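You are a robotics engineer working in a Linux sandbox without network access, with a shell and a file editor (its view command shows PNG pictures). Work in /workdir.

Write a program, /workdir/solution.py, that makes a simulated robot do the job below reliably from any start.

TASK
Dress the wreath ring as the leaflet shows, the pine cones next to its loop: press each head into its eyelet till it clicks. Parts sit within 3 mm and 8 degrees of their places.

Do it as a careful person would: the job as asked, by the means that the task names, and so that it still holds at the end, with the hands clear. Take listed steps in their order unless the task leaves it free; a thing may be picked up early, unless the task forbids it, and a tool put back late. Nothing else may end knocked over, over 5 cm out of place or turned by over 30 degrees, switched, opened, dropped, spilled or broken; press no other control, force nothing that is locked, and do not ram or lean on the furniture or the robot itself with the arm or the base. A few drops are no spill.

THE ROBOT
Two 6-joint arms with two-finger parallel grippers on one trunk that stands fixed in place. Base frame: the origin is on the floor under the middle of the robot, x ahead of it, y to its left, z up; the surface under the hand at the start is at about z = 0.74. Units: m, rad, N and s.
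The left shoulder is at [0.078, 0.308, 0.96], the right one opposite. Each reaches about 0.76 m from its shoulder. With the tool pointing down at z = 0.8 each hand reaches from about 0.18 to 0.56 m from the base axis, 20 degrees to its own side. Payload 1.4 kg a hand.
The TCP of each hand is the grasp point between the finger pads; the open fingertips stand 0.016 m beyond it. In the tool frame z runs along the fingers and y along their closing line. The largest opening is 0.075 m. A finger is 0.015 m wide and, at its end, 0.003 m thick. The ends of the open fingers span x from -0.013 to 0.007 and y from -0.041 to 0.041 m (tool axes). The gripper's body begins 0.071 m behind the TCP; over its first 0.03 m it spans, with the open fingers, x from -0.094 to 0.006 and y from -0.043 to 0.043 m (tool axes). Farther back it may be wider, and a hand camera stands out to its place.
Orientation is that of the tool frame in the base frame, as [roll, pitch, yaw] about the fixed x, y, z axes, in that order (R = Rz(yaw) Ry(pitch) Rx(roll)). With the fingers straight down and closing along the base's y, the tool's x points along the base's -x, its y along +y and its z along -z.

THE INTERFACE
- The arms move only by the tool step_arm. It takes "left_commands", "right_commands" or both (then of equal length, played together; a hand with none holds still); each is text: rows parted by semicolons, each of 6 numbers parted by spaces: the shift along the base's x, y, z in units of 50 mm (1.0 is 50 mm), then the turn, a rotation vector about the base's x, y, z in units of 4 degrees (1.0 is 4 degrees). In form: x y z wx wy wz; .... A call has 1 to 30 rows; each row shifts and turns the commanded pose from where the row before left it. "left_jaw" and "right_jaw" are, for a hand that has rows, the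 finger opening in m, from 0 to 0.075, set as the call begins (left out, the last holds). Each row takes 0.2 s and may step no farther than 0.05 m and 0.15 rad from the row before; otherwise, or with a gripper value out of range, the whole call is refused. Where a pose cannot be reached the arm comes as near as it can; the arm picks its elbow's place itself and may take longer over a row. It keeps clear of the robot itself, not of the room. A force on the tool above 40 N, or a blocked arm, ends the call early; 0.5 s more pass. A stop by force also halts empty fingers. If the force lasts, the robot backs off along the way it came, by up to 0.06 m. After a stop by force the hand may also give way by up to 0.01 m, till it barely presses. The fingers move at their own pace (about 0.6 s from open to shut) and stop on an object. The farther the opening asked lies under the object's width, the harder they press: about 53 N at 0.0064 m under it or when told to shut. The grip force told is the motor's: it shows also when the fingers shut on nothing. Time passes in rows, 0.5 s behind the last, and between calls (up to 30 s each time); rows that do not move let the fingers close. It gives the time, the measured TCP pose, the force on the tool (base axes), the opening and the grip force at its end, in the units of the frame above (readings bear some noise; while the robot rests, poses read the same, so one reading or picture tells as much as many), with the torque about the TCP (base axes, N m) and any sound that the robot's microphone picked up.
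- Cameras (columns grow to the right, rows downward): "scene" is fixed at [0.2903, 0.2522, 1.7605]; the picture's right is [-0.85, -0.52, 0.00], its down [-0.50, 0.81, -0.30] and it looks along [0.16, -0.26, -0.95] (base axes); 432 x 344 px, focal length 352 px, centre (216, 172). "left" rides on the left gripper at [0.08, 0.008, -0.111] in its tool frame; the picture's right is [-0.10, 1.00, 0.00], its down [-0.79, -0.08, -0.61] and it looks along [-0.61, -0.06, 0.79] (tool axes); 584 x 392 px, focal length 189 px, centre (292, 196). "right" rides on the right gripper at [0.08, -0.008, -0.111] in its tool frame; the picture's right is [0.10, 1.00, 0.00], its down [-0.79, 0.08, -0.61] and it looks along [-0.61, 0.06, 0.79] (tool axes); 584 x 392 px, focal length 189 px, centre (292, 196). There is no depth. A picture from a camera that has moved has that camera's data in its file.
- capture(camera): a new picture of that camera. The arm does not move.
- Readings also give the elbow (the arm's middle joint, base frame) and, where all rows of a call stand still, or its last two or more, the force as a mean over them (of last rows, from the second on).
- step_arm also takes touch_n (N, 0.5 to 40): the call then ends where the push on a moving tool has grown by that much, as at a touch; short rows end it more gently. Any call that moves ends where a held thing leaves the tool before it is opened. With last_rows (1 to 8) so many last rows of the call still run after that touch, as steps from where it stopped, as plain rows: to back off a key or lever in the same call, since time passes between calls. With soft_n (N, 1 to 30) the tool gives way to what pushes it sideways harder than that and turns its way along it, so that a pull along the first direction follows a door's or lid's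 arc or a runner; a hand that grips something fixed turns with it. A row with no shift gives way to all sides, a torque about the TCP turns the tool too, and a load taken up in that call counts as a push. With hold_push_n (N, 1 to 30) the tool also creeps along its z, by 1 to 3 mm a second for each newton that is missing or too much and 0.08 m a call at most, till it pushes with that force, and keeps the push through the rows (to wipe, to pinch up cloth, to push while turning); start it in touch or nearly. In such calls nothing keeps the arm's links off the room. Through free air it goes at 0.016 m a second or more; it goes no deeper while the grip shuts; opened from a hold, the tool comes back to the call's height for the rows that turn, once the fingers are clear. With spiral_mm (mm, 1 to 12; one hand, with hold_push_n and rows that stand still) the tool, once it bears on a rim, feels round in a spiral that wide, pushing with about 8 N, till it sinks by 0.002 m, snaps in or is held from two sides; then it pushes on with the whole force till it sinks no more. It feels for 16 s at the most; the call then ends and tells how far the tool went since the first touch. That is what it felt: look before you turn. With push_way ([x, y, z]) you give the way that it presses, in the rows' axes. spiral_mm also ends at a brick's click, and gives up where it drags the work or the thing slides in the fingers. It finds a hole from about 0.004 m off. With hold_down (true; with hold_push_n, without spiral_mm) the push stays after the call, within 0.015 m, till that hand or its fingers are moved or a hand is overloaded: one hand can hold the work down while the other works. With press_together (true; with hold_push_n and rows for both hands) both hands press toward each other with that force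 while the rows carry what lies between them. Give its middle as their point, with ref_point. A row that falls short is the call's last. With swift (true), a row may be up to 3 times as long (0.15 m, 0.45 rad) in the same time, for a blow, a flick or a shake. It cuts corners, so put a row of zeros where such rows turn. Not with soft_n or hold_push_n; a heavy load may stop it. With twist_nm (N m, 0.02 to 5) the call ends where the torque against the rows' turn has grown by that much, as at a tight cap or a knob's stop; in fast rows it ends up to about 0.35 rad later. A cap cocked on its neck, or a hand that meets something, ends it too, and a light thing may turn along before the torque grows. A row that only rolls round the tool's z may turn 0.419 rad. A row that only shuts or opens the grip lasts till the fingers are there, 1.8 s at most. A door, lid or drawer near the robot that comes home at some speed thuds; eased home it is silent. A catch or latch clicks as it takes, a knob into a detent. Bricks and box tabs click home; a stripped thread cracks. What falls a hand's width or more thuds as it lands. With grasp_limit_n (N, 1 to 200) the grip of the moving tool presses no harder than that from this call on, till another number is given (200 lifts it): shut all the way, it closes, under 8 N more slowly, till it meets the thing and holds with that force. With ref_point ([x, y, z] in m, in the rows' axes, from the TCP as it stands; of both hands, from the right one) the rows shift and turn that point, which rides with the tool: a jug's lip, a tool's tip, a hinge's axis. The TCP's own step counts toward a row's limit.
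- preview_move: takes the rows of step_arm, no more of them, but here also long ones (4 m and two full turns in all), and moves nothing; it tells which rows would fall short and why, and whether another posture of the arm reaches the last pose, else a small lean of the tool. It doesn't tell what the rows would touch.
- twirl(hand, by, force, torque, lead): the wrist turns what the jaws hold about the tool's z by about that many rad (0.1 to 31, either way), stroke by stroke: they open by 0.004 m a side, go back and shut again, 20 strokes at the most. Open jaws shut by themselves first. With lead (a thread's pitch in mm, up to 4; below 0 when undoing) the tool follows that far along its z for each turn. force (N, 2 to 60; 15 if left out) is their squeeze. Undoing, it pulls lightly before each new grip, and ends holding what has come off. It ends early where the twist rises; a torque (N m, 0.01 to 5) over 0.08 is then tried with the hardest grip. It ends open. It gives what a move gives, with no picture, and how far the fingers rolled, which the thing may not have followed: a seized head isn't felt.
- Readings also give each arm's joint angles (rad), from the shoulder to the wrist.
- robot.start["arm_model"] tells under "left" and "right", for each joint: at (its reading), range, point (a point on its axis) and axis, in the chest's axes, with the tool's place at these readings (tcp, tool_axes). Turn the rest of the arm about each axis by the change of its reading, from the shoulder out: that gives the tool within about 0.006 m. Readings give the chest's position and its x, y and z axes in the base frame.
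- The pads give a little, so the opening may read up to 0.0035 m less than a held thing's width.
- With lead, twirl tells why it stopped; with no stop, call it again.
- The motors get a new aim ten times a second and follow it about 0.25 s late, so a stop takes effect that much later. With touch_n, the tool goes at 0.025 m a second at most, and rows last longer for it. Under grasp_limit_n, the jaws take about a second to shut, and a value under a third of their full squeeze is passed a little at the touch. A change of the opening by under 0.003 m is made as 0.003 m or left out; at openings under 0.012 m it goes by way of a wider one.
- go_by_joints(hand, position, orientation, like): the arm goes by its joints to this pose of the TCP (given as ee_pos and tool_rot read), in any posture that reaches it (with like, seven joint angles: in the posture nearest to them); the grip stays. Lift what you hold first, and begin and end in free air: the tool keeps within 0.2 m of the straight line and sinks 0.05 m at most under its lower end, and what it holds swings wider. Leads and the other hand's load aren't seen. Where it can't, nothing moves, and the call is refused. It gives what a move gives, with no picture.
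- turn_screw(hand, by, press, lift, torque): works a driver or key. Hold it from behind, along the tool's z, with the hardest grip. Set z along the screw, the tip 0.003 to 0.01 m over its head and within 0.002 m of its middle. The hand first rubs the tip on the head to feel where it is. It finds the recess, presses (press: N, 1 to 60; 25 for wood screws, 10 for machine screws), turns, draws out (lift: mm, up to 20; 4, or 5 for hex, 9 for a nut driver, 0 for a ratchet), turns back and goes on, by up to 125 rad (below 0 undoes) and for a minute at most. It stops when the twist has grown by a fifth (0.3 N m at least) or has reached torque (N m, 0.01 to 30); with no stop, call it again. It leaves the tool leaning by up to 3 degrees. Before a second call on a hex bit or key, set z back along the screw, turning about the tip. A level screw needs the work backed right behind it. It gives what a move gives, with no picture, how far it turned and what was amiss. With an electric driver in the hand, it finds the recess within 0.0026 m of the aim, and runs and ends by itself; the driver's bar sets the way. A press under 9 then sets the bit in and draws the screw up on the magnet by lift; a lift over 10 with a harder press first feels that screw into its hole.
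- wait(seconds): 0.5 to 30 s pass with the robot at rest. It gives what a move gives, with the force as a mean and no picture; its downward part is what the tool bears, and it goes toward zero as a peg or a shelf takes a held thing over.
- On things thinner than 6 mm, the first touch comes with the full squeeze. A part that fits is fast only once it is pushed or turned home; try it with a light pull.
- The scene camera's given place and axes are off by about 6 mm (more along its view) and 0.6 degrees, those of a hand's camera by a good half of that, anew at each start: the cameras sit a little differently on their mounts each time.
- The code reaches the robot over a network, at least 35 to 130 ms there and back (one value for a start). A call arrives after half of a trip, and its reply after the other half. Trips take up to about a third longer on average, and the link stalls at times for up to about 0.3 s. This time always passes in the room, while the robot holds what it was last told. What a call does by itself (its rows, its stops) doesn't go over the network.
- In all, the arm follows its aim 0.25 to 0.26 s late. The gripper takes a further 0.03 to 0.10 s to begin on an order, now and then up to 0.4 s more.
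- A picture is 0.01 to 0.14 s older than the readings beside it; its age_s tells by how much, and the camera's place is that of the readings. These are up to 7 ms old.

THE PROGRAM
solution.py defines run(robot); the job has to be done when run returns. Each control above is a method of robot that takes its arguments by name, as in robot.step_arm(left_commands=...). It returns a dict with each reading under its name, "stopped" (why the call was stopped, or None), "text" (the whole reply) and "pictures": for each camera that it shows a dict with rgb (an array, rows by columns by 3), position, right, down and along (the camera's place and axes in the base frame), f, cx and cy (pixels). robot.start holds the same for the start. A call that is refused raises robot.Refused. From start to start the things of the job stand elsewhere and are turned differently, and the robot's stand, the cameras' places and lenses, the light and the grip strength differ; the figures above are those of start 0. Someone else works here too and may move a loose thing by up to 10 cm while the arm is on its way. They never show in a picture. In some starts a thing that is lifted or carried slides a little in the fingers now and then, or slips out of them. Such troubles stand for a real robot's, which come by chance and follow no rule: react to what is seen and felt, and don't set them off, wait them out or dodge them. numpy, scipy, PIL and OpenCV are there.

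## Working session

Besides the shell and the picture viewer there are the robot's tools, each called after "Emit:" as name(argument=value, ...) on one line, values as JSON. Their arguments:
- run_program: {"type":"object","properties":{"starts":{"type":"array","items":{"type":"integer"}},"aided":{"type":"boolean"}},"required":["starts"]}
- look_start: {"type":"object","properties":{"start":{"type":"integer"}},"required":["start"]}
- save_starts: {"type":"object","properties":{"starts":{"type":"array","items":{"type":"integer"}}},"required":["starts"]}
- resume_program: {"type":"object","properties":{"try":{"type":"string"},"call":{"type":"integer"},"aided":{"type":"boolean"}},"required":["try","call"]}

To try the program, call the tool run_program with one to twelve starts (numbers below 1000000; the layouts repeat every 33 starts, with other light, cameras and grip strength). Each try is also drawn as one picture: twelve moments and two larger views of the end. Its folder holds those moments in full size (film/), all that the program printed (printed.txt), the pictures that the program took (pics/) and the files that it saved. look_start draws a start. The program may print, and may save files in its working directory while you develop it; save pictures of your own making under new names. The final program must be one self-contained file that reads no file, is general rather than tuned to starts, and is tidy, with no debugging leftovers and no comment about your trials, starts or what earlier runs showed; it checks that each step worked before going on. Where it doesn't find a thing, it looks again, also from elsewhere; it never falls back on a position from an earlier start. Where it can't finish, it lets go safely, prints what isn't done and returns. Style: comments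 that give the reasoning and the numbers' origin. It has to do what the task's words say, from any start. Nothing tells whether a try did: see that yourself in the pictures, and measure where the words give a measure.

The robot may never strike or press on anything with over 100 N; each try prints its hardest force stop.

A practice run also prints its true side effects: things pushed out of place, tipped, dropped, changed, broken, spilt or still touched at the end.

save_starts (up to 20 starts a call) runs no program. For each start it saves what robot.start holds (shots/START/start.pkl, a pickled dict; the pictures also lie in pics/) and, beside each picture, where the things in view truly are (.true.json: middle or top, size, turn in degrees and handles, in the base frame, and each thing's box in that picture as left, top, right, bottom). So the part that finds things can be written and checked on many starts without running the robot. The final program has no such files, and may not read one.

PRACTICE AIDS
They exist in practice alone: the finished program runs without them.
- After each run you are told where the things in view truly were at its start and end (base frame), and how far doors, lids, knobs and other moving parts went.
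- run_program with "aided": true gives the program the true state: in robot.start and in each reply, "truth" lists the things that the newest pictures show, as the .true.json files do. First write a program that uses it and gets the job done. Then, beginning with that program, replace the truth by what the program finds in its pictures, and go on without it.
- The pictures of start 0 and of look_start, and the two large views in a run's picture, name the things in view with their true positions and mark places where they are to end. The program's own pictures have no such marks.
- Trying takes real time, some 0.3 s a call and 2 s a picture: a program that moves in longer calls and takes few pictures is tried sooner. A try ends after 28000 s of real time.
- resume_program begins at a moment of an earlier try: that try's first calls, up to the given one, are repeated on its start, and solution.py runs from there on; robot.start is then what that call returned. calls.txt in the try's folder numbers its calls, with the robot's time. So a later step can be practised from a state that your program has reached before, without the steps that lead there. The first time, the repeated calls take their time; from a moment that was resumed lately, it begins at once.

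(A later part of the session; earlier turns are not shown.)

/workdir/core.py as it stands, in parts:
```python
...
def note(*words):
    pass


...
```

Emit:
run_program(starts=[116,117,118,119,120,121,122,123,124,125,126,127])

```text
start 116: the program ran to its end; ended at 497 s after 416 calls; force stops 0; side effects: none; picture: runs/041_start116/film.png
truly, at the start (base frame, m): wreath ring middle [0.55, -0.006, 0.753], turned -89.0 degrees; cream rose middle [0.474, 0.216, 0.766], turned 12.0 degrees; teal succulent middle [0.409, 0.303, 0.765], turned -99.0 degrees; red berry cluster middle [0.394, -0.304, 0.766], turned 171.0 degrees; cream rose middle [0.392, -0.228, 0.766], turned 134.0 degrees; teal succulent middle [0.472, -0.301, 0.765], turned -115.0 degrees; pine cone middle [0.397, 0.228, 0.77], turned -62.0 degrees; pine cone middle [0.548, -0.222, 0.77], turned -78.0 degrees; teal succulent middle [0.551, 0.204, 0.765], turned 86.0 degrees; cream rose middle [0.47, -0.225, 0.766], turned -152.0 degrees; red berry cluster middle [0.563, 0.279, 0.766], turned 49.0 degrees; teal succulent middle [0.486, 0.291, 0.765], turned -25.0 degrees; drilled board middle [0.471, -0.263, 0.749], turned -88.0 degrees; drilled board middle [0.48, 0.253, 0.749], turned -99.0 degrees; square post middle [0.514, -0.482, 0.751], turned -90.0 degrees; square post middle [0.514, -0.54, 0.751], turned -90.0 degrees
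truly, at the end (base frame, m): wreath ring middle [0.501, 0.003, 0.753], turned -93.0 degrees; cream rose middle [0.506, 0.105, 0.767], turned -1.0 degrees; teal succulent middle [0.557, 0.078, 0.765], turned -123.0 degrees; red berry cluster middle [0.439, -0.085, 0.766], turned 162.0 degrees; cream rose middle [0.384, 0.011, 0.767], turned -169.0 degrees; teal succulent middle [0.549, -0.075, 0.765], turned -89.0 degrees; pine cone middle [0.586, 0.028, 0.77], turned -88.0 degrees; pine cone middle [0.582, -0.029, 0.77], turned -59.0 degrees; teal succulent middle [0.397, -0.045, 0.765], turned 53.0 degrees; cream rose middle [0.495, -0.096, 0.767], turned -137.0 degrees; red berry cluster middle [0.449, 0.1, 0.766], turned 56.0 degrees; teal succulent middle [0.404, 0.065, 0.765], turned -56.0 degrees; drilled board middle [0.47, -0.263, 0.749], turned -88.0 degrees; drilled board middle [0.48, 0.254, 0.749], turned -99.0 degrees; small leaf ring middle [0.488, 0.487, 0.751], turned -44.0 degrees; square post middle [0.514, -0.482, 0.751], turned -90.0 degrees
All eleven heads have snapped in.

start 117: the program ran to its end; ended at 533 s after 426 calls; force stops 0; side effects: none; picture: runs/041_start117/film.png
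truly, at the start (base frame, m): wreath ring middle [0.568, 0.002, 0.753], turned -89.0 degrees; cream rose middle [0.49, 0.23, 0.766], turned 38.0 degrees; teal succulent middle [0.393, 0.28, 0.765], turned -73.0 degrees; red berry cluster middle [0.501, -0.319, 0.766], turned -176.0 degrees; cream rose middle [0.481, -0.245, 0.766], turned 147.0 degrees; teal succulent middle [0.576, -0.298, 0.765], turned -102.0 degrees; pine cone middle [0.415, 0.207, 0.77], turned -36.0 degrees; pine cone middle [0.631, -0.204, 0.77], turned -65.0 degrees; teal succulent middle [0.564, 0.253, 0.765], turned 112.0 degrees; cream rose middle [0.556, -0.225, 0.766], turned -139.0 degrees; red berry cluster middle [0.542, 0.326, 0.766], turned 75.0 degrees; teal succulent middle [0.468, 0.303, 0.765], turned 1.0 degrees; square post middle [0.514, -0.482, 0.751], turned -90.0 degrees; square post middle [0.514, -0.54, 0.751], turned -90.0 degrees; peg rail middle [0.358, -0.75, 0.751], turned -90.0 degrees; drilled board middle [0.479, 0.266, 0.749], turned -73.0 degrees
truly, at the end (base frame, m): wreath ring middle [0.486, -0.01, 0.753], turned -92.0 degrees; cream rose middle [0.489, 0.092, 0.767], turned 21.0 degrees; teal succulent middle [0.541, 0.066, 0.765], turned -96.0 degrees; red berry cluster middle [0.425, -0.099, 0.766], turned 178.0 degrees; cream rose middle [0.369, -0.004, 0.767], turned -152.0 degrees; teal succulent middle [0.535, -0.088, 0.765], turned -79.0 degrees; pine cone middle [0.57, 0.017, 0.77], turned -59.0 degrees; pine cone middle [0.568, -0.04, 0.77], turned -48.0 degrees; teal succulent middle [0.383, -0.06, 0.765], turned 69.0 degrees; cream rose middle [0.482, -0.11, 0.767], turned -123.0 degrees; red berry cluster middle [0.432, 0.086, 0.766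], turned 78.0 degrees; teal succulent middle [0.387, 0.05, 0.765], turned -37.0 degrees; drilled board middle [0.478, 0.266, 0.749], turned -73.0 degrees; square post middle [0.514, -0.482, 0.751], turned -90.0 degrees; drilled board middle [0.565, -0.262, 0.749], turned -75.0 degrees; square post middle [0.514, -0.54, 0.751], turned -90.0 degrees
All eleven heads have snapped in.

start 118: the program ran to its end; ended at 529 s after 441 calls; force stops 0; side effects: none; picture: runs/041_start118/film.png
truly, at the start (base frame, m): wreath ring middle [0.578, 0.002, 0.753], turned -89.0 degrees; cream rose middle [0.444, 0.214, 0.766], turned 13.0 degrees; teal succulent middle [0.377, 0.3, 0.765], turned -98.0 degrees; red berry cluster middle [0.383, -0.302, 0.766], turned 180.0 degrees; cream rose middle [0.369, -0.227, 0.766], turned 143.0 degrees; teal succulent middle [0.46, -0.287, 0.765], turned -106.0 degrees; pine cone middle [0.367, 0.224, 0.77], turned -61.0 degrees; pine cone middle [0.522, -0.198, 0.77], turned -69.0 degrees; teal succulent middle [0.521, 0.203, 0.765], turned 87.0 degrees; cream rose middle [0.445, -0.213, 0.766], turned -143.0 degrees; red berry cluster middle [0.532, 0.278, 0.766], turned 50.0 degrees; teal succulent middle [0.454, 0.289, 0.765], turned -24.0 degrees; drilled board middle [0.452, -0.25, 0.749], turned -79.0 degrees; drilled board middle [0.449, 0.251, 0.749], turned -98.0 degrees; square post middle [0.514, -0.482, 0.751], turned -90.0 degrees; square post middle [0.514, -0.54, 0.751], turned -90.0 degrees
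truly, at the end (base frame, m): wreath ring middle [0.49, -0.017, 0.753], turned -89.0 degrees; cream rose middle [0.488, 0.085, 0.767], turned -3.0 degrees; teal succulent middle [0.541, 0.063, 0.765], turned -125.0 degrees; red berry cluster middle [0.435, -0.11, 0.766], turned 176.0 degrees; cream rose middle [0.374, -0.018, 0.767], turned -154.0 degrees; teal succulent middle [0.544, -0.092, 0.765], turned -84.0 degrees; pine cone middle [0.573, 0.015, 0.77], turned -76.0 degrees; pine cone middle [0.574, -0.043, 0.77], turned -46.0 degrees; teal succulent middle [0.391, -0.073, 0.765], turned 50.0 degrees; cream rose middle [0.492, -0.117, 0.767], turned -134.0 degrees; red berry cluster middle [0.431, 0.076, 0.766], turned 62.0 degrees; teal succulent middle [0.388, 0.037, 0.765], turned -61.0 degrees; drilled board middle [0.453, -0.251, 0.749], turned -79.0 degrees; drilled board middle [0.448, 0.251, 0.749], turned -98.0 degrees; small leaf ring middle [0.488, 0.487, 0.751], turned -44.0 degrees; square post middle [0.514, -0.482, 0.751], turned -90.0 degrees
All eleven heads have snapped in.

start 119: the program ran to its end; ended at 479 s after 433 calls; force stops 0; side effects: none; picture: runs/041_start119/film.png
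truly, at the start (base frame, m): wreath ring middle [0.535, 0.018, 0.753], turned -92.0 degrees; cream rose middle [0.529, 0.259, 0.766], turned 21.0 degrees; teal succulent middle [0.452, 0.335, 0.765], turned -90.0 degrees; red berry cluster middle [0.418, -0.285, 0.766], turned 168.0 degrees; cream rose middle [0.419, -0.209, 0.766], turned 131.0 degrees; teal succulent middle [0.496, -0.286, 0.765], turned -118.0 degrees; pine cone middle [0.451, 0.259, 0.77], turned -53.0 degrees; pine cone middle [0.575, -0.211, 0.77], turned -81.0 degrees; teal succulent middle [0.607, 0.259, 0.765], turned 95.0 degrees; cream rose middle [0.497, -0.21, 0.766], turned -155.0 degrees; red berry cluster middle [0.608, 0.335, 0.766], turned 58.0 degrees; teal succulent middle [0.53, 0.335, 0.765], turned -16.0 degrees; drilled board middle [0.496, -0.248, 0.749], turned -91.0 degrees; small leaf ring middle [0.488, 0.487, 0.751], turned -44.0 degrees; medium petal ring middle [0.49, 0.624, 0.754], turned 25.0 degrees; drilled board middle [0.53, 0.297, 0.749], turned -90.0 degrees
truly, at the end (base frame, m): wreath ring middle [0.502, 0.025, 0.753], turned -93.0 degrees; cream rose middle [0.508, 0.127, 0.767], turned 4.0 degrees; teal succulent middle [0.558, 0.1, 0.765], turned -116.0 degrees; red berry cluster middle [0.44, -0.064, 0.766], turned 155.0 degrees; cream rose middle [0.386, 0.032, 0.767], turned -174.0 degrees; teal succulent middle [0.55, -0.054, 0.765], turned -92.0 degrees; pine cone middle [0.587, 0.05, 0.77], turned -83.0 degrees; pine cone middle [0.584, -0.008, 0.77], turned -60.0 degrees; teal succulent middle [0.399, -0.024, 0.765], turned 57.0 degrees; cream rose middle [0.497, -0.075, 0.766], turned -138.0 degrees; red berry cluster middle [0.45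, 0.122, 0.766], turned 58.0 degrees; teal succulent middle [0.405, 0.087, 0.765], turned -48.0 degrees; drilled board middle [0.495, -0.248, 0.749], turned -91.0 degrees; drilled board middle [0.529, 0.297, 0.749], turned -90.0 degrees; small leaf ring middle [0.488, 0.487, 0.751], turned -44.0 degrees; square post middle [0.514, -0.482, 0.751], turned -90.0 degrees
All eleven heads have snapped in.

start 120: the program ran to its end; ended at 500 s after 413 calls; force stops 0; side effects: none; picture: runs/041_start120/film.png
truly, at the start (base frame, m): wreath ring middle [0.561, 0.001, 0.753], turned -92.0 degrees; cream rose middle [0.457, 0.245, 0.766], turned -4.0 degrees; teal succulent middle [0.419, 0.347, 0.765], turned -115.0 degrees; red berry cluster middle [0.466, -0.283, 0.766], turned 164.0 degrees; cream rose middle [0.473, -0.207, 0.766], turned 127.0 degrees; teal succulent middle [0.544, -0.289, 0.765], turned -122.0 degrees; pine cone middle [0.386, 0.278, 0.77], turned -78.0 degrees; pine cone middle [0.628, -0.221, 0.77], turned -85.0 degrees; teal succulent middle [0.528, 0.211, 0.765], turned 70.0 degrees; cream rose middle [0.55, -0.214, 0.766], turned -159.0 degrees; red berry cluster middle [0.56, 0.28, 0.766], turned 33.0 degrees; teal succulent middle [0.489, 0.313, 0.765], turned -41.0 degrees; drilled board middle [0.547, -0.252, 0.749], turned -95.0 degrees; drilled board middle [0.473, 0.279, 0.749], turned -115.0 degrees; square post middle [0.514, -0.482, 0.751], turned -90.0 degrees; square post middle [0.514, -0.54, 0.751], turned -90.0 degrees
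truly, at the end (base frame, m): wreath ring middle [0.51, -0.004, 0.753], turned -96.0 degrees; cream rose middle [0.521, 0.098, 0.767], turned -20.0 degrees; teal succulent middle [0.57, 0.068, 0.765], turned -147.0 degrees; red berry cluster middle [0.443, -0.089, 0.766], turned 149.0 degrees; cream rose middle [0.394, 0.01, 0.767], turned 178.0 degrees; teal succulent middle [0.553, -0.085, 0.765], turned -100.0 degrees; pine cone middle [0.595, 0.017, 0.77], turned -116.0 degrees; pine cone middle [0.589, -0.041, 0.77], turned -68.0 degrees; teal succulent middle [0.404, -0.046, 0.765], turned 34.0 degrees; cream rose middle [0.498, -0.103, 0.767], turned -142.0 degrees; red berry cluster middle [0.463, 0.096, 0.766], turned 34.0 degrees; teal succulent middle [0.416, 0.063, 0.765], turned -77.0 degrees; drilled board middle [0.472, 0.278, 0.749], turned -115.0 degrees; small leaf ring middle [0.488, 0.487, 0.751], turned -44.0 degrees; drilled board middle [0.546, -0.252, 0.749], turned -95.0 degrees; square post middle [0.514, -0.482, 0.751], turned -90.0 degrees
All eleven heads have snapped in.

start 121: the program ran to its end; ended at 537 s after 447 calls; force stops 0; side effects: none; picture: runs/041_start121/film.png
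truly, at the start (base frame, m): wreath ring middle [0.56, 0.02, 0.753], turned -91.0 degrees; cream rose middle [0.521, 0.22, 0.766], turned 19.0 degrees; teal succulent middle [0.446, 0.299, 0.765], turned -92.0 degrees; red berry cluster middle [0.448, -0.263, 0.766], turned 142.0 degrees; cream rose middle [0.482, -0.195, 0.766], turned 105.0 degrees; teal succulent middle [0.518, -0.298, 0.765], turned -144.0 degrees; pine cone middle [0.443, 0.223, 0.77], turned -55.0 degrees; pine cone middle [0.621, -0.265, 0.77], turned -107.0 degrees; teal succulent middle [0.599, 0.218, 0.765], turned 93.0 degrees; cream rose middle [0.552, -0.23, 0.766], turned 179.0 degrees; red berry cluster middle [0.602, 0.294, 0.766], turned 56.0 degrees; teal succulent middle [0.524, 0.296, 0.765], turned -18.0 degrees; drilled board middle [0.535, -0.264, 0.749], turned -117.0 degrees; small leaf ring middle [0.488, 0.487, 0.751], turned -44.0 degrees; medium petal ring middle [0.49, 0.624, 0.754], turned 25.0 degrees; drilled board middle [0.522, 0.258, 0.749], turned -92.0 degrees
truly, at the end (base frame, m): wreath ring middle [0.497, 0.01, 0.753], turned -92.0 degrees; cream rose middle [0.5, 0.112, 0.767], turned 5.0 degrees; teal succulent middle [0.551, 0.087, 0.765], turned -115.0 degrees; red berry cluster middle [0.438, -0.08, 0.766], turned 129.0 degrees; cream rose middle [0.381, 0.014, 0.767], turned 162.0 degrees; teal succulent middle [0.547, -0.067, 0.765], turned -117.0 degrees; pine cone middle [0.581, 0.038, 0.77], turned -70.0 degrees; pine cone middle [0.58, -0.02, 0.77], turned -76.0 degrees; teal succulent middle [0.395, -0.041, 0.765], turned 58.0 degrees; cream rose middle [0.494, -0.09, 0.767], turned -166.0 degrees; red berry cluster middle [0.443,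 0.105, 0.766], turned 64.0 degrees; teal succulent middle [0.398, 0.069, 0.765], turned -50.0 degrees; drilled board middle [0.521, 0.258, 0.749], turned -92.0 degrees; drilled board middle [0.534, -0.265, 0.749], turned -116.0 degrees; small leaf ring middle [0.488, 0.487, 0.751], turned -44.0 degrees; square post middle [0.514, -0.482, 0.751], turned -90.0 degrees
All eleven heads have snapped in.

start 122: the program ran to its end; ended at 495 s after 423 calls; force stops 0; side effects: none; picture: runs/041_start122/film.png
truly, at the start (base frame, m): wreath ring middle [0.585, 0.009, 0.753], turned -90.0 degrees; cream rose middle [0.479, 0.211, 0.766], turned 15.0 degrees; teal succulent middle [0.409, 0.295, 0.765], turned -96.0 degrees; red berry cluster middle [0.421, -0.319, 0.766], turned -171.0 degrees; cream rose middle [0.395, -0.247, 0.766], turned 152.0 degrees; teal succulent middle [0.494, -0.292, 0.765], turned -97.0 degrees; pine cone middle [0.401, 0.22, 0.77], turned -59.0 degrees; pine cone middle [0.542, -0.194, 0.77], turned -60.0 degrees; teal succulent middle [0.556, 0.203, 0.765], turned 89.0 degrees; cream rose middle [0.469, -0.221, 0.766], turned -134.0 degrees; red berry cluster middle [0.564, 0.279, 0.766], turned 52.0 degrees; teal succulent middle [0.487, 0.287, 0.765], turned -22.0 degrees; small leaf ring middle [0.488, 0.487, 0.751], turned -44.0 degrees; drilled board middle [0.483, 0.249, 0.749], turned -96.0 degrees; medium petal ring middle [0.49, 0.624, 0.754], turned 25.0 degrees; square post middle [0.514, -0.482, 0.751], turned -90.0 degrees
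truly, at the end (base frame, m): wreath ring middle [0.502, 0.003, 0.753], turned -90.0 degrees; cream rose middle [0.502, 0.105, 0.767], turned 3.0 degrees; teal succulent middle [0.554, 0.081, 0.765], turned -120.0 degrees; red berry cluster middle [0.444, -0.089, 0.766], turned -177.0 degrees; cream rose middle [0.385, 0.004, 0.767], turned -145.0 degrees; teal succulent middle [0.553, -0.073, 0.765], turned -74.0 degrees; pine cone middle [0.585, 0.033, 0.77], turned -80.0 degrees; pine cone middle [0.585, -0.025, 0.77], turned -46.0 degrees; teal succulent middle [0.401, -0.051, 0.765], turned 56.0 degrees; cream rose middle [0.501, -0.097, 0.767], turned -121.0 degrees; red berry cluster middle [0.445, 0.097, 0.766], turned 60.0 degrees; teal succulent middle [0.401, 0.059, 0.765], turned -54.0 degrees; drilled board middle [0.481, -0.256, 0.749], turned -70.0 degrees; drilled board middle [0.482, 0.249, 0.749], turned -96.0 degrees; small leaf ring middle [0.488, 0.487, 0.751], turned -44.0 degrees; square post middle [0.514, -0.482, 0.751], turned -90.0 degrees
All eleven heads have snapped in.

start 123: the program ran to its end; ended at 443 s after 394 calls; force stops 0; side effects: none; picture: runs/041_start123/film.png
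truly, at the start (base frame, m): wreath ring middle [0.509, 0.003, 0.753], turned -95.0 degrees; cream rose middle [0.454, 0.226, 0.766], turned 27.0 degrees; teal succulent middle [0.368, 0.294, 0.765], turned -84.0 degrees; red berry cluster middle [0.479, -0.297, 0.766], turned 176.0 degrees; cream rose middle [0.469, -0.221, 0.766], turned 139.0 degrees; teal succulent middle [0.556, -0.287, 0.765], turned -110.0 degrees; pine cone middle [0.376, 0.218, 0.77], turned -47.0 degrees; pine cone middle [0.624, -0.201, 0.77], turned -73.0 degrees; teal succulent middle [0.531, 0.234, 0.765], turned 101.0 degrees; cream rose middle [0.547, -0.211, 0.766], turned -147.0 degrees; red berry cluster middle [0.524, 0.309, 0.766], turned 64.0 degrees; teal succulent middle [0.446, 0.302, 0.765], turned -10.0 degrees; drilled board middle [0.551, -0.249, 0.749], turned -83.0 degrees; small leaf ring middle [0.488, 0.487, 0.751], turned -44.0 degrees; drilled board middle [0.45, 0.264, 0.749], turned -84.0 degrees; medium petal ring middle [0.49, 0.624, 0.754], turned 25.0 degrees
truly, at the end (base frame, m): wreath ring middle [0.505, 0.003, 0.753], turned -95.0 degrees; cream rose middle [0.514, 0.105, 0.767], turned 15.0 degrees; teal succulent middle [0.564, 0.076, 0.765], turned -107.0 degrees; red berry cluster middle [0.44, -0.084, 0.766], turned 161.0 degrees; cream rose middle [0.389, 0.014, 0.767], turned -165.0 degrees; teal succulent middle [0.551, -0.077, 0.765], turned -87.0 degrees; pine cone middle [0.591, 0.026, 0.77], turned -75.0 degrees; pine cone middle [0.586, -0.032, 0.77], turned -55.0 degrees; teal succulent middle [0.4, -0.042, 0.765], turned 64.0 degrees; cream rose middle [0.496, -0.096, 0.767], turned -132.0 degrees; red berry cluster middle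 [0.456, 0.101, 0.766], turned 66.0 degrees; teal succulent middle [0.41, 0.068, 0.765], turned -45.0 degrees; drilled board middle [0.449, 0.262, 0.749], turned -84.0 degrees; small leaf ring middle [0.488, 0.487, 0.751], turned -44.0 degrees; drilled board middle [0.55, -0.249, 0.749], turned -83.0 degrees; square post middle [0.514, -0.482, 0.751], turned -90.0 degrees
All eleven heads have snapped in.

start 124: the program ran to its end; ended at 518 s after 422 calls; force stops 0; side effects: none; picture: runs/041_start124/film.png
truly, at the start (base frame, m): wreath ring middle [0.519, 0.003, 0.753], turned -92.0 degrees; cream rose middle [0.531, 0.27, 0.766], turned 8.0 degrees; teal succulent middle [0.472, 0.362, 0.765], turned -103.0 degrees; red berry cluster middle [0.463, -0.302, 0.766], turned 149.0 degrees; cream rose middle [0.49, -0.231, 0.766], turned 112.0 degrees; teal succulent middle [0.537, -0.329, 0.765], turned -137.0 degrees; pine cone middle [0.455, 0.288, 0.77], turned -66.0 degrees; pine cone middle [0.636, -0.285, 0.77], turned -100.0 degrees; teal succulent middle [0.607, 0.252, 0.765], turned 82.0 degrees; cream rose middle [0.563, -0.258, 0.766], turned -174.0 degrees; red berry cluster middle [0.624, 0.326, 0.766], turned 45.0 degrees; teal succulent middle [0.548, 0.344, 0.765], turned -29.0 degrees; drilled board middle [0.55, -0.293, 0.749], turned -110.0 degrees; drilled board middle [0.54, 0.307, 0.749], turned -103.0 degrees; square post middle [0.514, -0.482, 0.751], turned -90.0 degrees; square post middle [0.514, -0.54, 0.751], turned -90.0 degrees
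truly, at the end (base frame, m): wreath ring middle [0.499, 0.003, 0.753], turned -96.0 degrees; cream rose middle [0.509, 0.105, 0.767], turned -11.0 degrees; teal succulent middle [0.558, 0.076, 0.765], turned -136.0 degrees; red berry cluster middle [0.433, -0.082, 0.766], turned 137.0 degrees; cream rose middle [0.383, 0.016, 0.767], turned 170.0 degrees; teal succulent middle [0.543, -0.078, 0.765], turned -109.0 degrees; pine cone middle [0.584, 0.024, 0.77], turned -104.0 degrees; pine cone middle [0.579, -0.033, 0.77], turned -76.0 degrees; teal succulent middle [0.393, -0.041, 0.765], turned 41.0 degrees; cream rose middle [0.488, -0.096, 0.767], turned -153.0 degrees; red berry cluster middle [0.451, 0.102, 0.766], turned 46.0 degrees; teal succulent middle [0.404, 0.069, 0.765], turned -70.0 degrees; drilled board middle [0.539, 0.307, 0.749], turned -103.0 degrees; drilled board middle [0.55, -0.293, 0.749], turned -110.0 degrees; square post middle [0.514, -0.482, 0.751], turned -90.0 degrees; square post middle [0.514, -0.54, 0.751], turned -90.0 degrees
All eleven heads have snapped in.

start 125: the program ran to its end; ended at 520 s after 420 calls; force stops 0; side effects: none; picture: runs/041_start125/film.png
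truly, at the start (base frame, m): wreath ring middle [0.585, 0.009, 0.753], turned -90.0 degrees; cream rose middle [0.466, 0.242, 0.766], turned 45.0 degrees; teal succulent middle [0.364, 0.281, 0.765], turned -66.0 degrees; red berry cluster middle [0.406, -0.266, 0.766], turned 173.0 degrees; cream rose middle [0.401, -0.191, 0.766], turned 136.0 degrees; teal succulent middle [0.484, -0.261, 0.765], turned -113.0 degrees; pine cone middle [0.394, 0.211, 0.77], turned -29.0 degrees; pine cone middle [0.556, -0.18, 0.77], turned -76.0 degrees; teal succulent middle [0.537, 0.273, 0.765], turned 119.0 degrees; cream rose middle [0.478, -0.185, 0.766], turned -150.0 degrees; red berry cluster middle [0.507, 0.343, 0.766], turned 82.0 degrees; teal succulent middle [0.435, 0.312, 0.765], turned 8.0 degrees; square post middle [0.514, -0.482, 0.751], turned -90.0 degrees; square post middle [0.514, -0.54, 0.751], turned -90.0 degrees; drilled board middle [0.451, 0.277, 0.749], turned -66.0 degrees; peg rail middle [0.358, -0.75, 0.751], turned -90.0 degrees
truly, at the end (base frame, m): wreath ring middle [0.496, -0.006, 0.753], turned -89.0 degrees; cream rose middle [0.494, 0.096, 0.767], turned 27.0 degrees; teal succulent middle [0.547, 0.073, 0.765], turned -89.0 degrees; red berry cluster middle [0.44, -0.098, 0.766], turned 160.0 degrees; cream rose middle [0.379, -0.007, 0.767], turned -168.0 degrees; teal succulent middle [0.549, -0.081, 0.765], turned -94.0 degrees; pine cone middle [0.579, 0.025, 0.77], turned -43.0 degrees; pine cone middle [0.579, -0.032, 0.77], turned -54.0 degrees; teal succulent middle [0.396, -0.062, 0.765], turned 74.0 degrees; cream rose middle [0.497, -0.106, 0.767], turned -142.0 degrees; red berry cluster middle [0.437, 0.087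, 0.766], turned 83.0 degrees; teal succulent middle [0.394, 0.049, 0.765], turned -32.0 degrees; drilled board middle [0.45, 0.278, 0.749], turned -66.0 degrees; drilled board middle [0.481, -0.224, 0.749], turned -86.0 degrees; small leaf ring middle [0.488, 0.487, 0.751], turned -44.0 degrees; square post middle [0.514, -0.482, 0.751], turned -90.0 degrees
All eleven heads have snapped in.

start 126: the program ran to its end; ended at 521 s after 427 calls; force stops 0; side effects: none; picture: runs/041_start126/film.png
truly, at the start (base frame, m): wreath ring middle [0.579, 0.009, 0.753], turned -89.0 degrees; cream rose middle [0.575, 0.204, 0.766], turned 24.0 degrees; teal succulent middle [0.493, 0.276, 0.765], turned -87.0 degrees; red berry cluster middle [0.422, -0.303, 0.766], turned 179.0 degrees; cream rose middle [0.408, -0.228, 0.766], turned 142.0 degrees; teal succulent middle [0.499, -0.289, 0.765], turned -107.0 degrees; pine cone middle [0.497, 0.2, 0.77], turned -50.0 degrees; pine cone middle [0.562, -0.2, 0.77], turned -70.0 degrees; teal succulent middle [0.653, 0.208, 0.765], turned 98.0 degrees; cream rose middle [0.485, -0.214, 0.766], turned -144.0 degrees; red berry cluster middle [0.649, 0.284, 0.766], turned 61.0 degrees; teal succulent middle [0.571, 0.28, 0.765], turned -13.0 degrees; drilled board middle [0.492, -0.252, 0.749], turned -80.0 degrees; small leaf ring middle [0.488, 0.487, 0.751], turned -44.0 degrees; medium petal ring middle [0.49, 0.624, 0.754], turned 25.0 degrees; square post middle [0.514, -0.482, 0.751], turned -90.0 degrees
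truly, at the end (base frame, m): wreath ring middle [0.511, -0.004, 0.753], turned -88.0 degrees; cream rose middle [0.507, 0.098, 0.767], turned 11.0 degrees; teal succulent middle [0.56, 0.076, 0.765], turned -108.0 degrees; red berry cluster middle [0.457, -0.098, 0.766], turned 176.0 degrees; cream rose middle [0.394, -0.007, 0.767], turned -152.0 degrees; teal succulent middle [0.566, -0.078, 0.765], turned -83.0 degrees; pine cone middle [0.593, 0.029, 0.77], turned -64.0 degrees; pine cone middle [0.595, -0.028, 0.77], turned -44.0 degrees; teal succulent middle [0.412, -0.062, 0.765], turned 57.0 degrees; cream rose middle [0.514, -0.104, 0.767], turned -132.0 degrees; red berry cluster middle [0.45, 0.088, 0.766], turned 70.0 degrees; teal succulent middle [0.408, 0.049, 0.765], turned -50.0 degrees; drilled board middle [0.491, -0.252, 0.749], turned -80.0 degrees; square post middle [0.514, -0.482, 0.751], turned -90.0 degrees; drilled board middle [0.571, 0.241, 0.749], turned -87.0 degrees; square post middle [0.514, -0.54, 0.751], turned -90.0 degrees
All eleven heads have snapped in.

start 127: the program ran to its end; ended at 635 s after 535 calls; force stops 0; side effects: none; picture: runs/041_start127/film.png
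truly, at the start (base frame, m): wreath ring middle [0.575, 0.003, 0.753], turned -88.0 degrees; cream rose middle [0.565, 0.244, 0.766], turned 35.0 degrees; teal succulent middle [0.471, 0.299, 0.765], turned -76.0 degrees; red berry cluster middle [0.47, -0.329, 0.766], turned -172.0 degrees; cream rose middle [0.445, -0.257, 0.766], turned 151.0 degrees; teal succulent middle [0.544, -0.303, 0.765], turned -98.0 degrees; pine cone middle [0.49, 0.225, 0.77], turned -39.0 degrees; pine cone middle [0.593, -0.206, 0.77], turned -61.0 degrees; teal succulent middle [0.641, 0.264, 0.765], turned 109.0 degrees; cream rose middle [0.519, -0.232, 0.766], turned -135.0 degrees; red berry cluster middle [0.622, 0.337, 0.766], turned 72.0 degrees; teal succulent middle [0.547, 0.318, 0.765], turned -2.0 degrees; drilled board middle [0.531, -0.267, 0.749], turned -71.0 degrees; small leaf ring middle [0.488, 0.487, 0.751], turned -44.0 degrees; medium petal ring middle [0.49, 0.624, 0.754], turned 25.0 degrees; drilled board middle [0.556, 0.281, 0.749], turned -76.0 degrees
truly, at the end (base frame, m): wreath ring middle [0.516, -0.01, 0.753], turned -90.0 degrees; cream rose middle [0.516, 0.091, 0.767], turned 18.0 degrees; teal succulent middle [0.569, 0.067, 0.765], turned -100.0 degrees; red berry cluster middle [0.458, -0.102, 0.766], turned -176.0 degrees; cream rose middle [0.399, -0.009, 0.767], turned -145.0 degrees; teal succulent middle [0.568, -0.087, 0.765], turned -77.0 degrees; pine cone middle [0.599, 0.019, 0.77], turned -65.0 degrees; pine cone middle [0.599, -0.039, 0.77], turned -47.0 degrees; teal succulent middle [0.415, -0.064, 0.765], turned 64.0 degrees; cream rose middle [0.515, -0.11, 0.767], turned -121.0 degrees; red berry cluster middle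 [0.459, 0.084, 0.766], turned 76.0 degrees; teal succulent middle [0.416, 0.046, 0.765], turned -41.0 degrees; drilled board middle [0.531, -0.267, 0.749], turned -71.0 degrees; drilled board middle [0.555, 0.282, 0.749], turned -75.0 degrees; small leaf ring middle [0.488, 0.487, 0.751], turned -44.0 degrees; square post middle [0.514, -0.482, 0.751], turned -90.0 degrees
All eleven heads have snapped in.
```

```bash
cd /workdir && cat > verify.py <<'E'
import numpy as np
K='rose succulent berries rose succulent cone cone succulent rose berries succulent'.split()
P=['cone','succulent','rose','berries','succulent','rose','succulent','berries','rose','succulent','cone']
Z={'rose':767,'succulent':765,'berries':766,'cone':770}
D='''116 501 3 -93|506 105 767 557 78 765 439 -85 766 384 11 767 549 -75 765 586 28 770 582 -29 770 397 -45 765 495 -96 767 449 100 766 404 65 765
117 486 -10 -92|489 92 767 541 66 765 425 -99 766 369 -4 767 535 -88 765 570 17 770 568 -40 770 383 -60 765 482 -110 767 432 86 766 387 50 765
118 490 -17 -89|488 85 767 541 63 765 435 -110 766 374 -18 767 544 -92 765 573 15 770 574 -43 770 391 -73 765 492 -117 767 431 76 766 388 37 765
119 502 25 -93|508 127 767 558 100 765 440 -64 766 386 32 767 550 -54 765 587 50 770 584 -8 770 399 -24 765 497 -75 766 450 122 766 405 87 765
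120 510 -4 -96|521 98 767 570 68 765 443 -89 766 394 10 767 553 -85 765 595 17 770 589 -41 770 404 -46 765 498 -103 767 463 96 766 416 63 765
121 497 10 -92|500 112 767 551 87 765 438 -80 766 381 14 767 547 -67 765 581 38 770 580 -20 770 395 -41 765 494 -90 767 443 105 766 398 69 765
122 502 3 -90|502 105 767 554 81 765 444 -89 766 385 4 767 553 -73 765 585 33 770 585 -25 770 401 -51 765 501 -97 767 445 97 766 401 59 765
123 505 3 -95|514 105 767 564 76 765 440 -84 766 389 14 767 551 -77 765 591 26 770 586 -32 770 400 -42 765 496 -96 767 456 101 766 410 68 765
124 499 3 -96|509 105 767 558 76 765 433 -82 766 383 16 767 543 -78 765 584 24 770 579 -33 770 393 -41 765 488 -96 767 451 102 766 404 69 765
125 496 -6 -89|494 96 767 547 73 765 440 -98 766 379 -7 767 549 -81 765 579 25 770 579 -32 770 396 -62 765 497 -106 767 437 87 766 394 49 765
126 511 -4 -88|507 98 767 560 76 765 457 -98 766 394 -7 767 566 -78 765 593 29 770 595 -28 770 412 -62 765 514 -104 767 450 88 766 408 49 765
127 516 -10 -90|516 91 767 569 67 765 458 -102 766 399 -9 767 568 -87 765 599 19 770 599 -39 770 415 -64 765 515 -110 767 459 84 766 416 46 765'''
for l in D.split('\n'):
    a,b=l.split('|'); s,x,y,t=map(int,a.split()); h=np.array(b.split(),float).reshape(11,3)
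    yaw=np.radians(t+90); c=np.array([x,y])-14.5*np.array([np.cos(yaw),np.sin(yaw)])   # the listed middle includes the loop
    ang=(np.arange(11)+.5)*2*np.pi/11+yaw; E=c+102*np.c_[np.cos(ang),np.sin(ang)]
    d=np.linalg.norm(h[:,None,:2]-E,axis=2); k=d.argmin(1)
    print(s,'pattern',all(P[j]==n for j,n in zip(k,K)) and len(set(k))==11,'worst xy %.1f mm'%d.min(1).max(),'worst z',abs(h[:,2]-[Z[n] for n in K]).max())
E
python3 verify.py; cmp solution.py runs/041_start127/solution.py && echo same file
```

```text
116 pattern True worst xy 2.1 mm worst z 0.0
117 pattern True worst xy 2.0 mm worst z 0.0
118 pattern True worst xy 2.0 mm worst z 0.0
119 pattern True worst xy 1.7 mm worst z 1.0
120 pattern True worst xy 2.4 mm worst z 0.0
121 pattern True worst xy 2.2 mm worst z 0.0
122 pattern True worst xy 1.7 mm worst z 0.0
123 pattern True worst xy 1.7 mm worst z 0.0
124 pattern True worst xy 2.1 mm worst z 0.0
125 pattern True worst xy 1.9 mm worst z 0.0
126 pattern True worst xy 1.8 mm worst z 0.0
127 pattern True worst xy 1.4 mm worst z 0.0
same file
```

View /workdir/runs/041_start127/film.png

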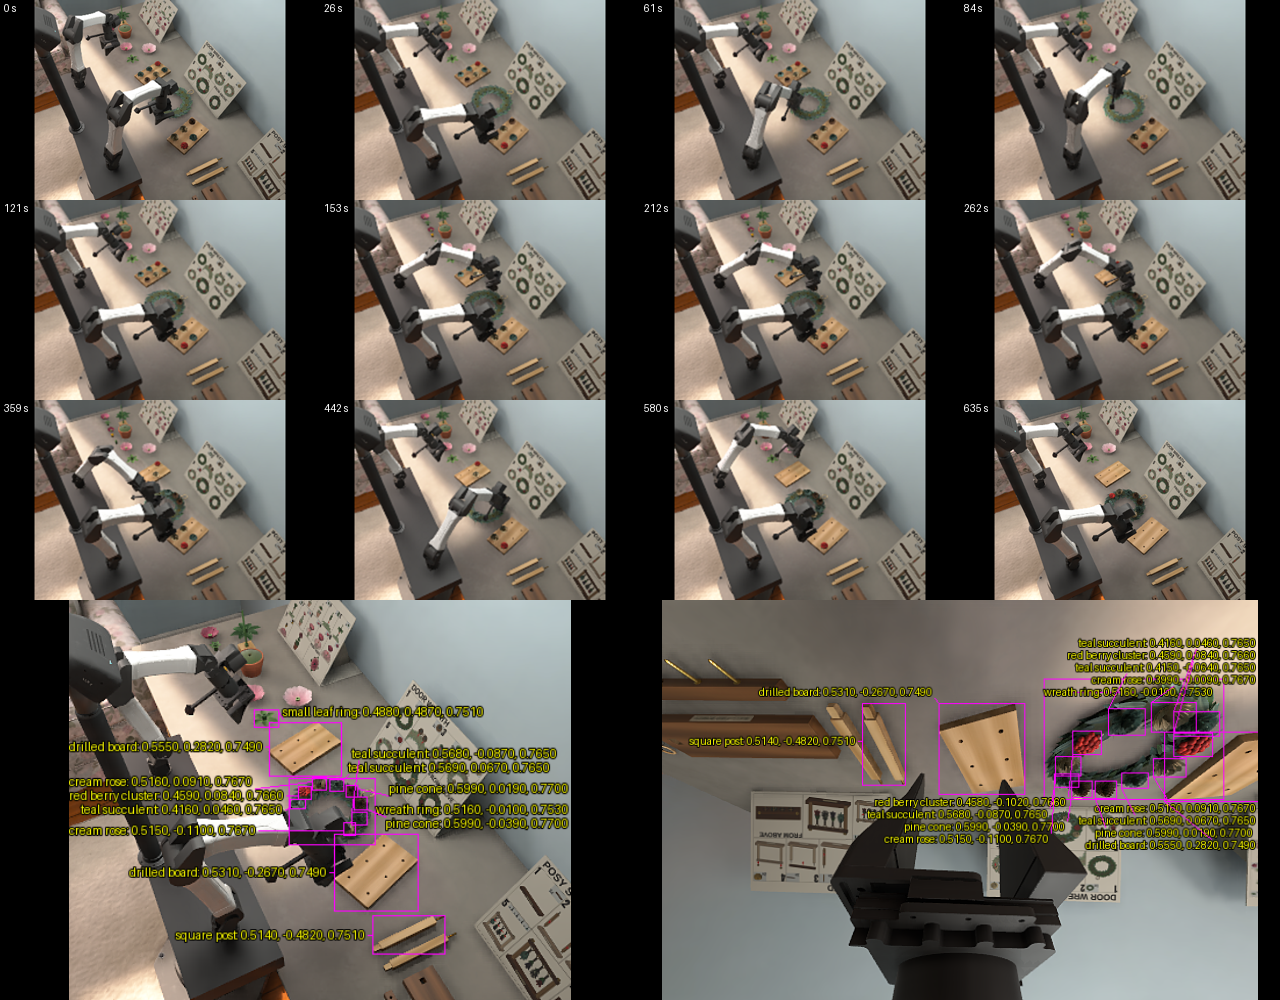

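```bash
cd /workdir && md5sum solution.py && for d in runs/041_*; do cmp -s solution.py $d/solution.py && echo -n "same "; cat $d/printed.txt; done; python3 -m py_compile solution.py && echo compiles; grep -n "^import\|^from" solution.py; grep -c "note(\|open(\|pickle\|truth" solution.py; tail -18 solution.py
```

```text
1b9c5a04cbc9b9898f71289dee73bded  solution.py
same All eleven heads have snapped in.
same All eleven heads have snapped in.
same All eleven heads have snapped in.
same All eleven heads have snapped in.
same All eleven heads have snapped in.
same All eleven heads have snapped in.
same All eleven heads have snapped in.
same All eleven heads have snapped in.
same All eleven heads have snapped in.
same All eleven heads have snapped in.
same All eleven heads have snapped in.
same All eleven heads have snapped in.
compiles
9:from contextlib import suppress
11:import cv2
12:import numpy as np
13:from scipy import ndimage
14:from scipy.spatial.transform import Rotation
0


def run(robot):
    job = Job(robot)
    try:
        job.work()
    except (GiveUp, robot.Refused) as trouble:
        print('Stopped:', trouble)
    for arm in sorted(job.arms, key=lambda a: a is not job.active):
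        with suppress(GiveUp, Dropped, robot.Refused):
            if arm.held:
                job.put_back(arm)
        with suppress(GiveUp, robot.Refused):
            if arm.held:
                arm.let_go()
            arm.park()
    missing = [PATTERN[k] for k in range(11) if k not in job.seated or k in job.silent]
    print('Not pressed in: ' + ', '.join(missing) if missing else 'All eleven heads have snapped in.')
```

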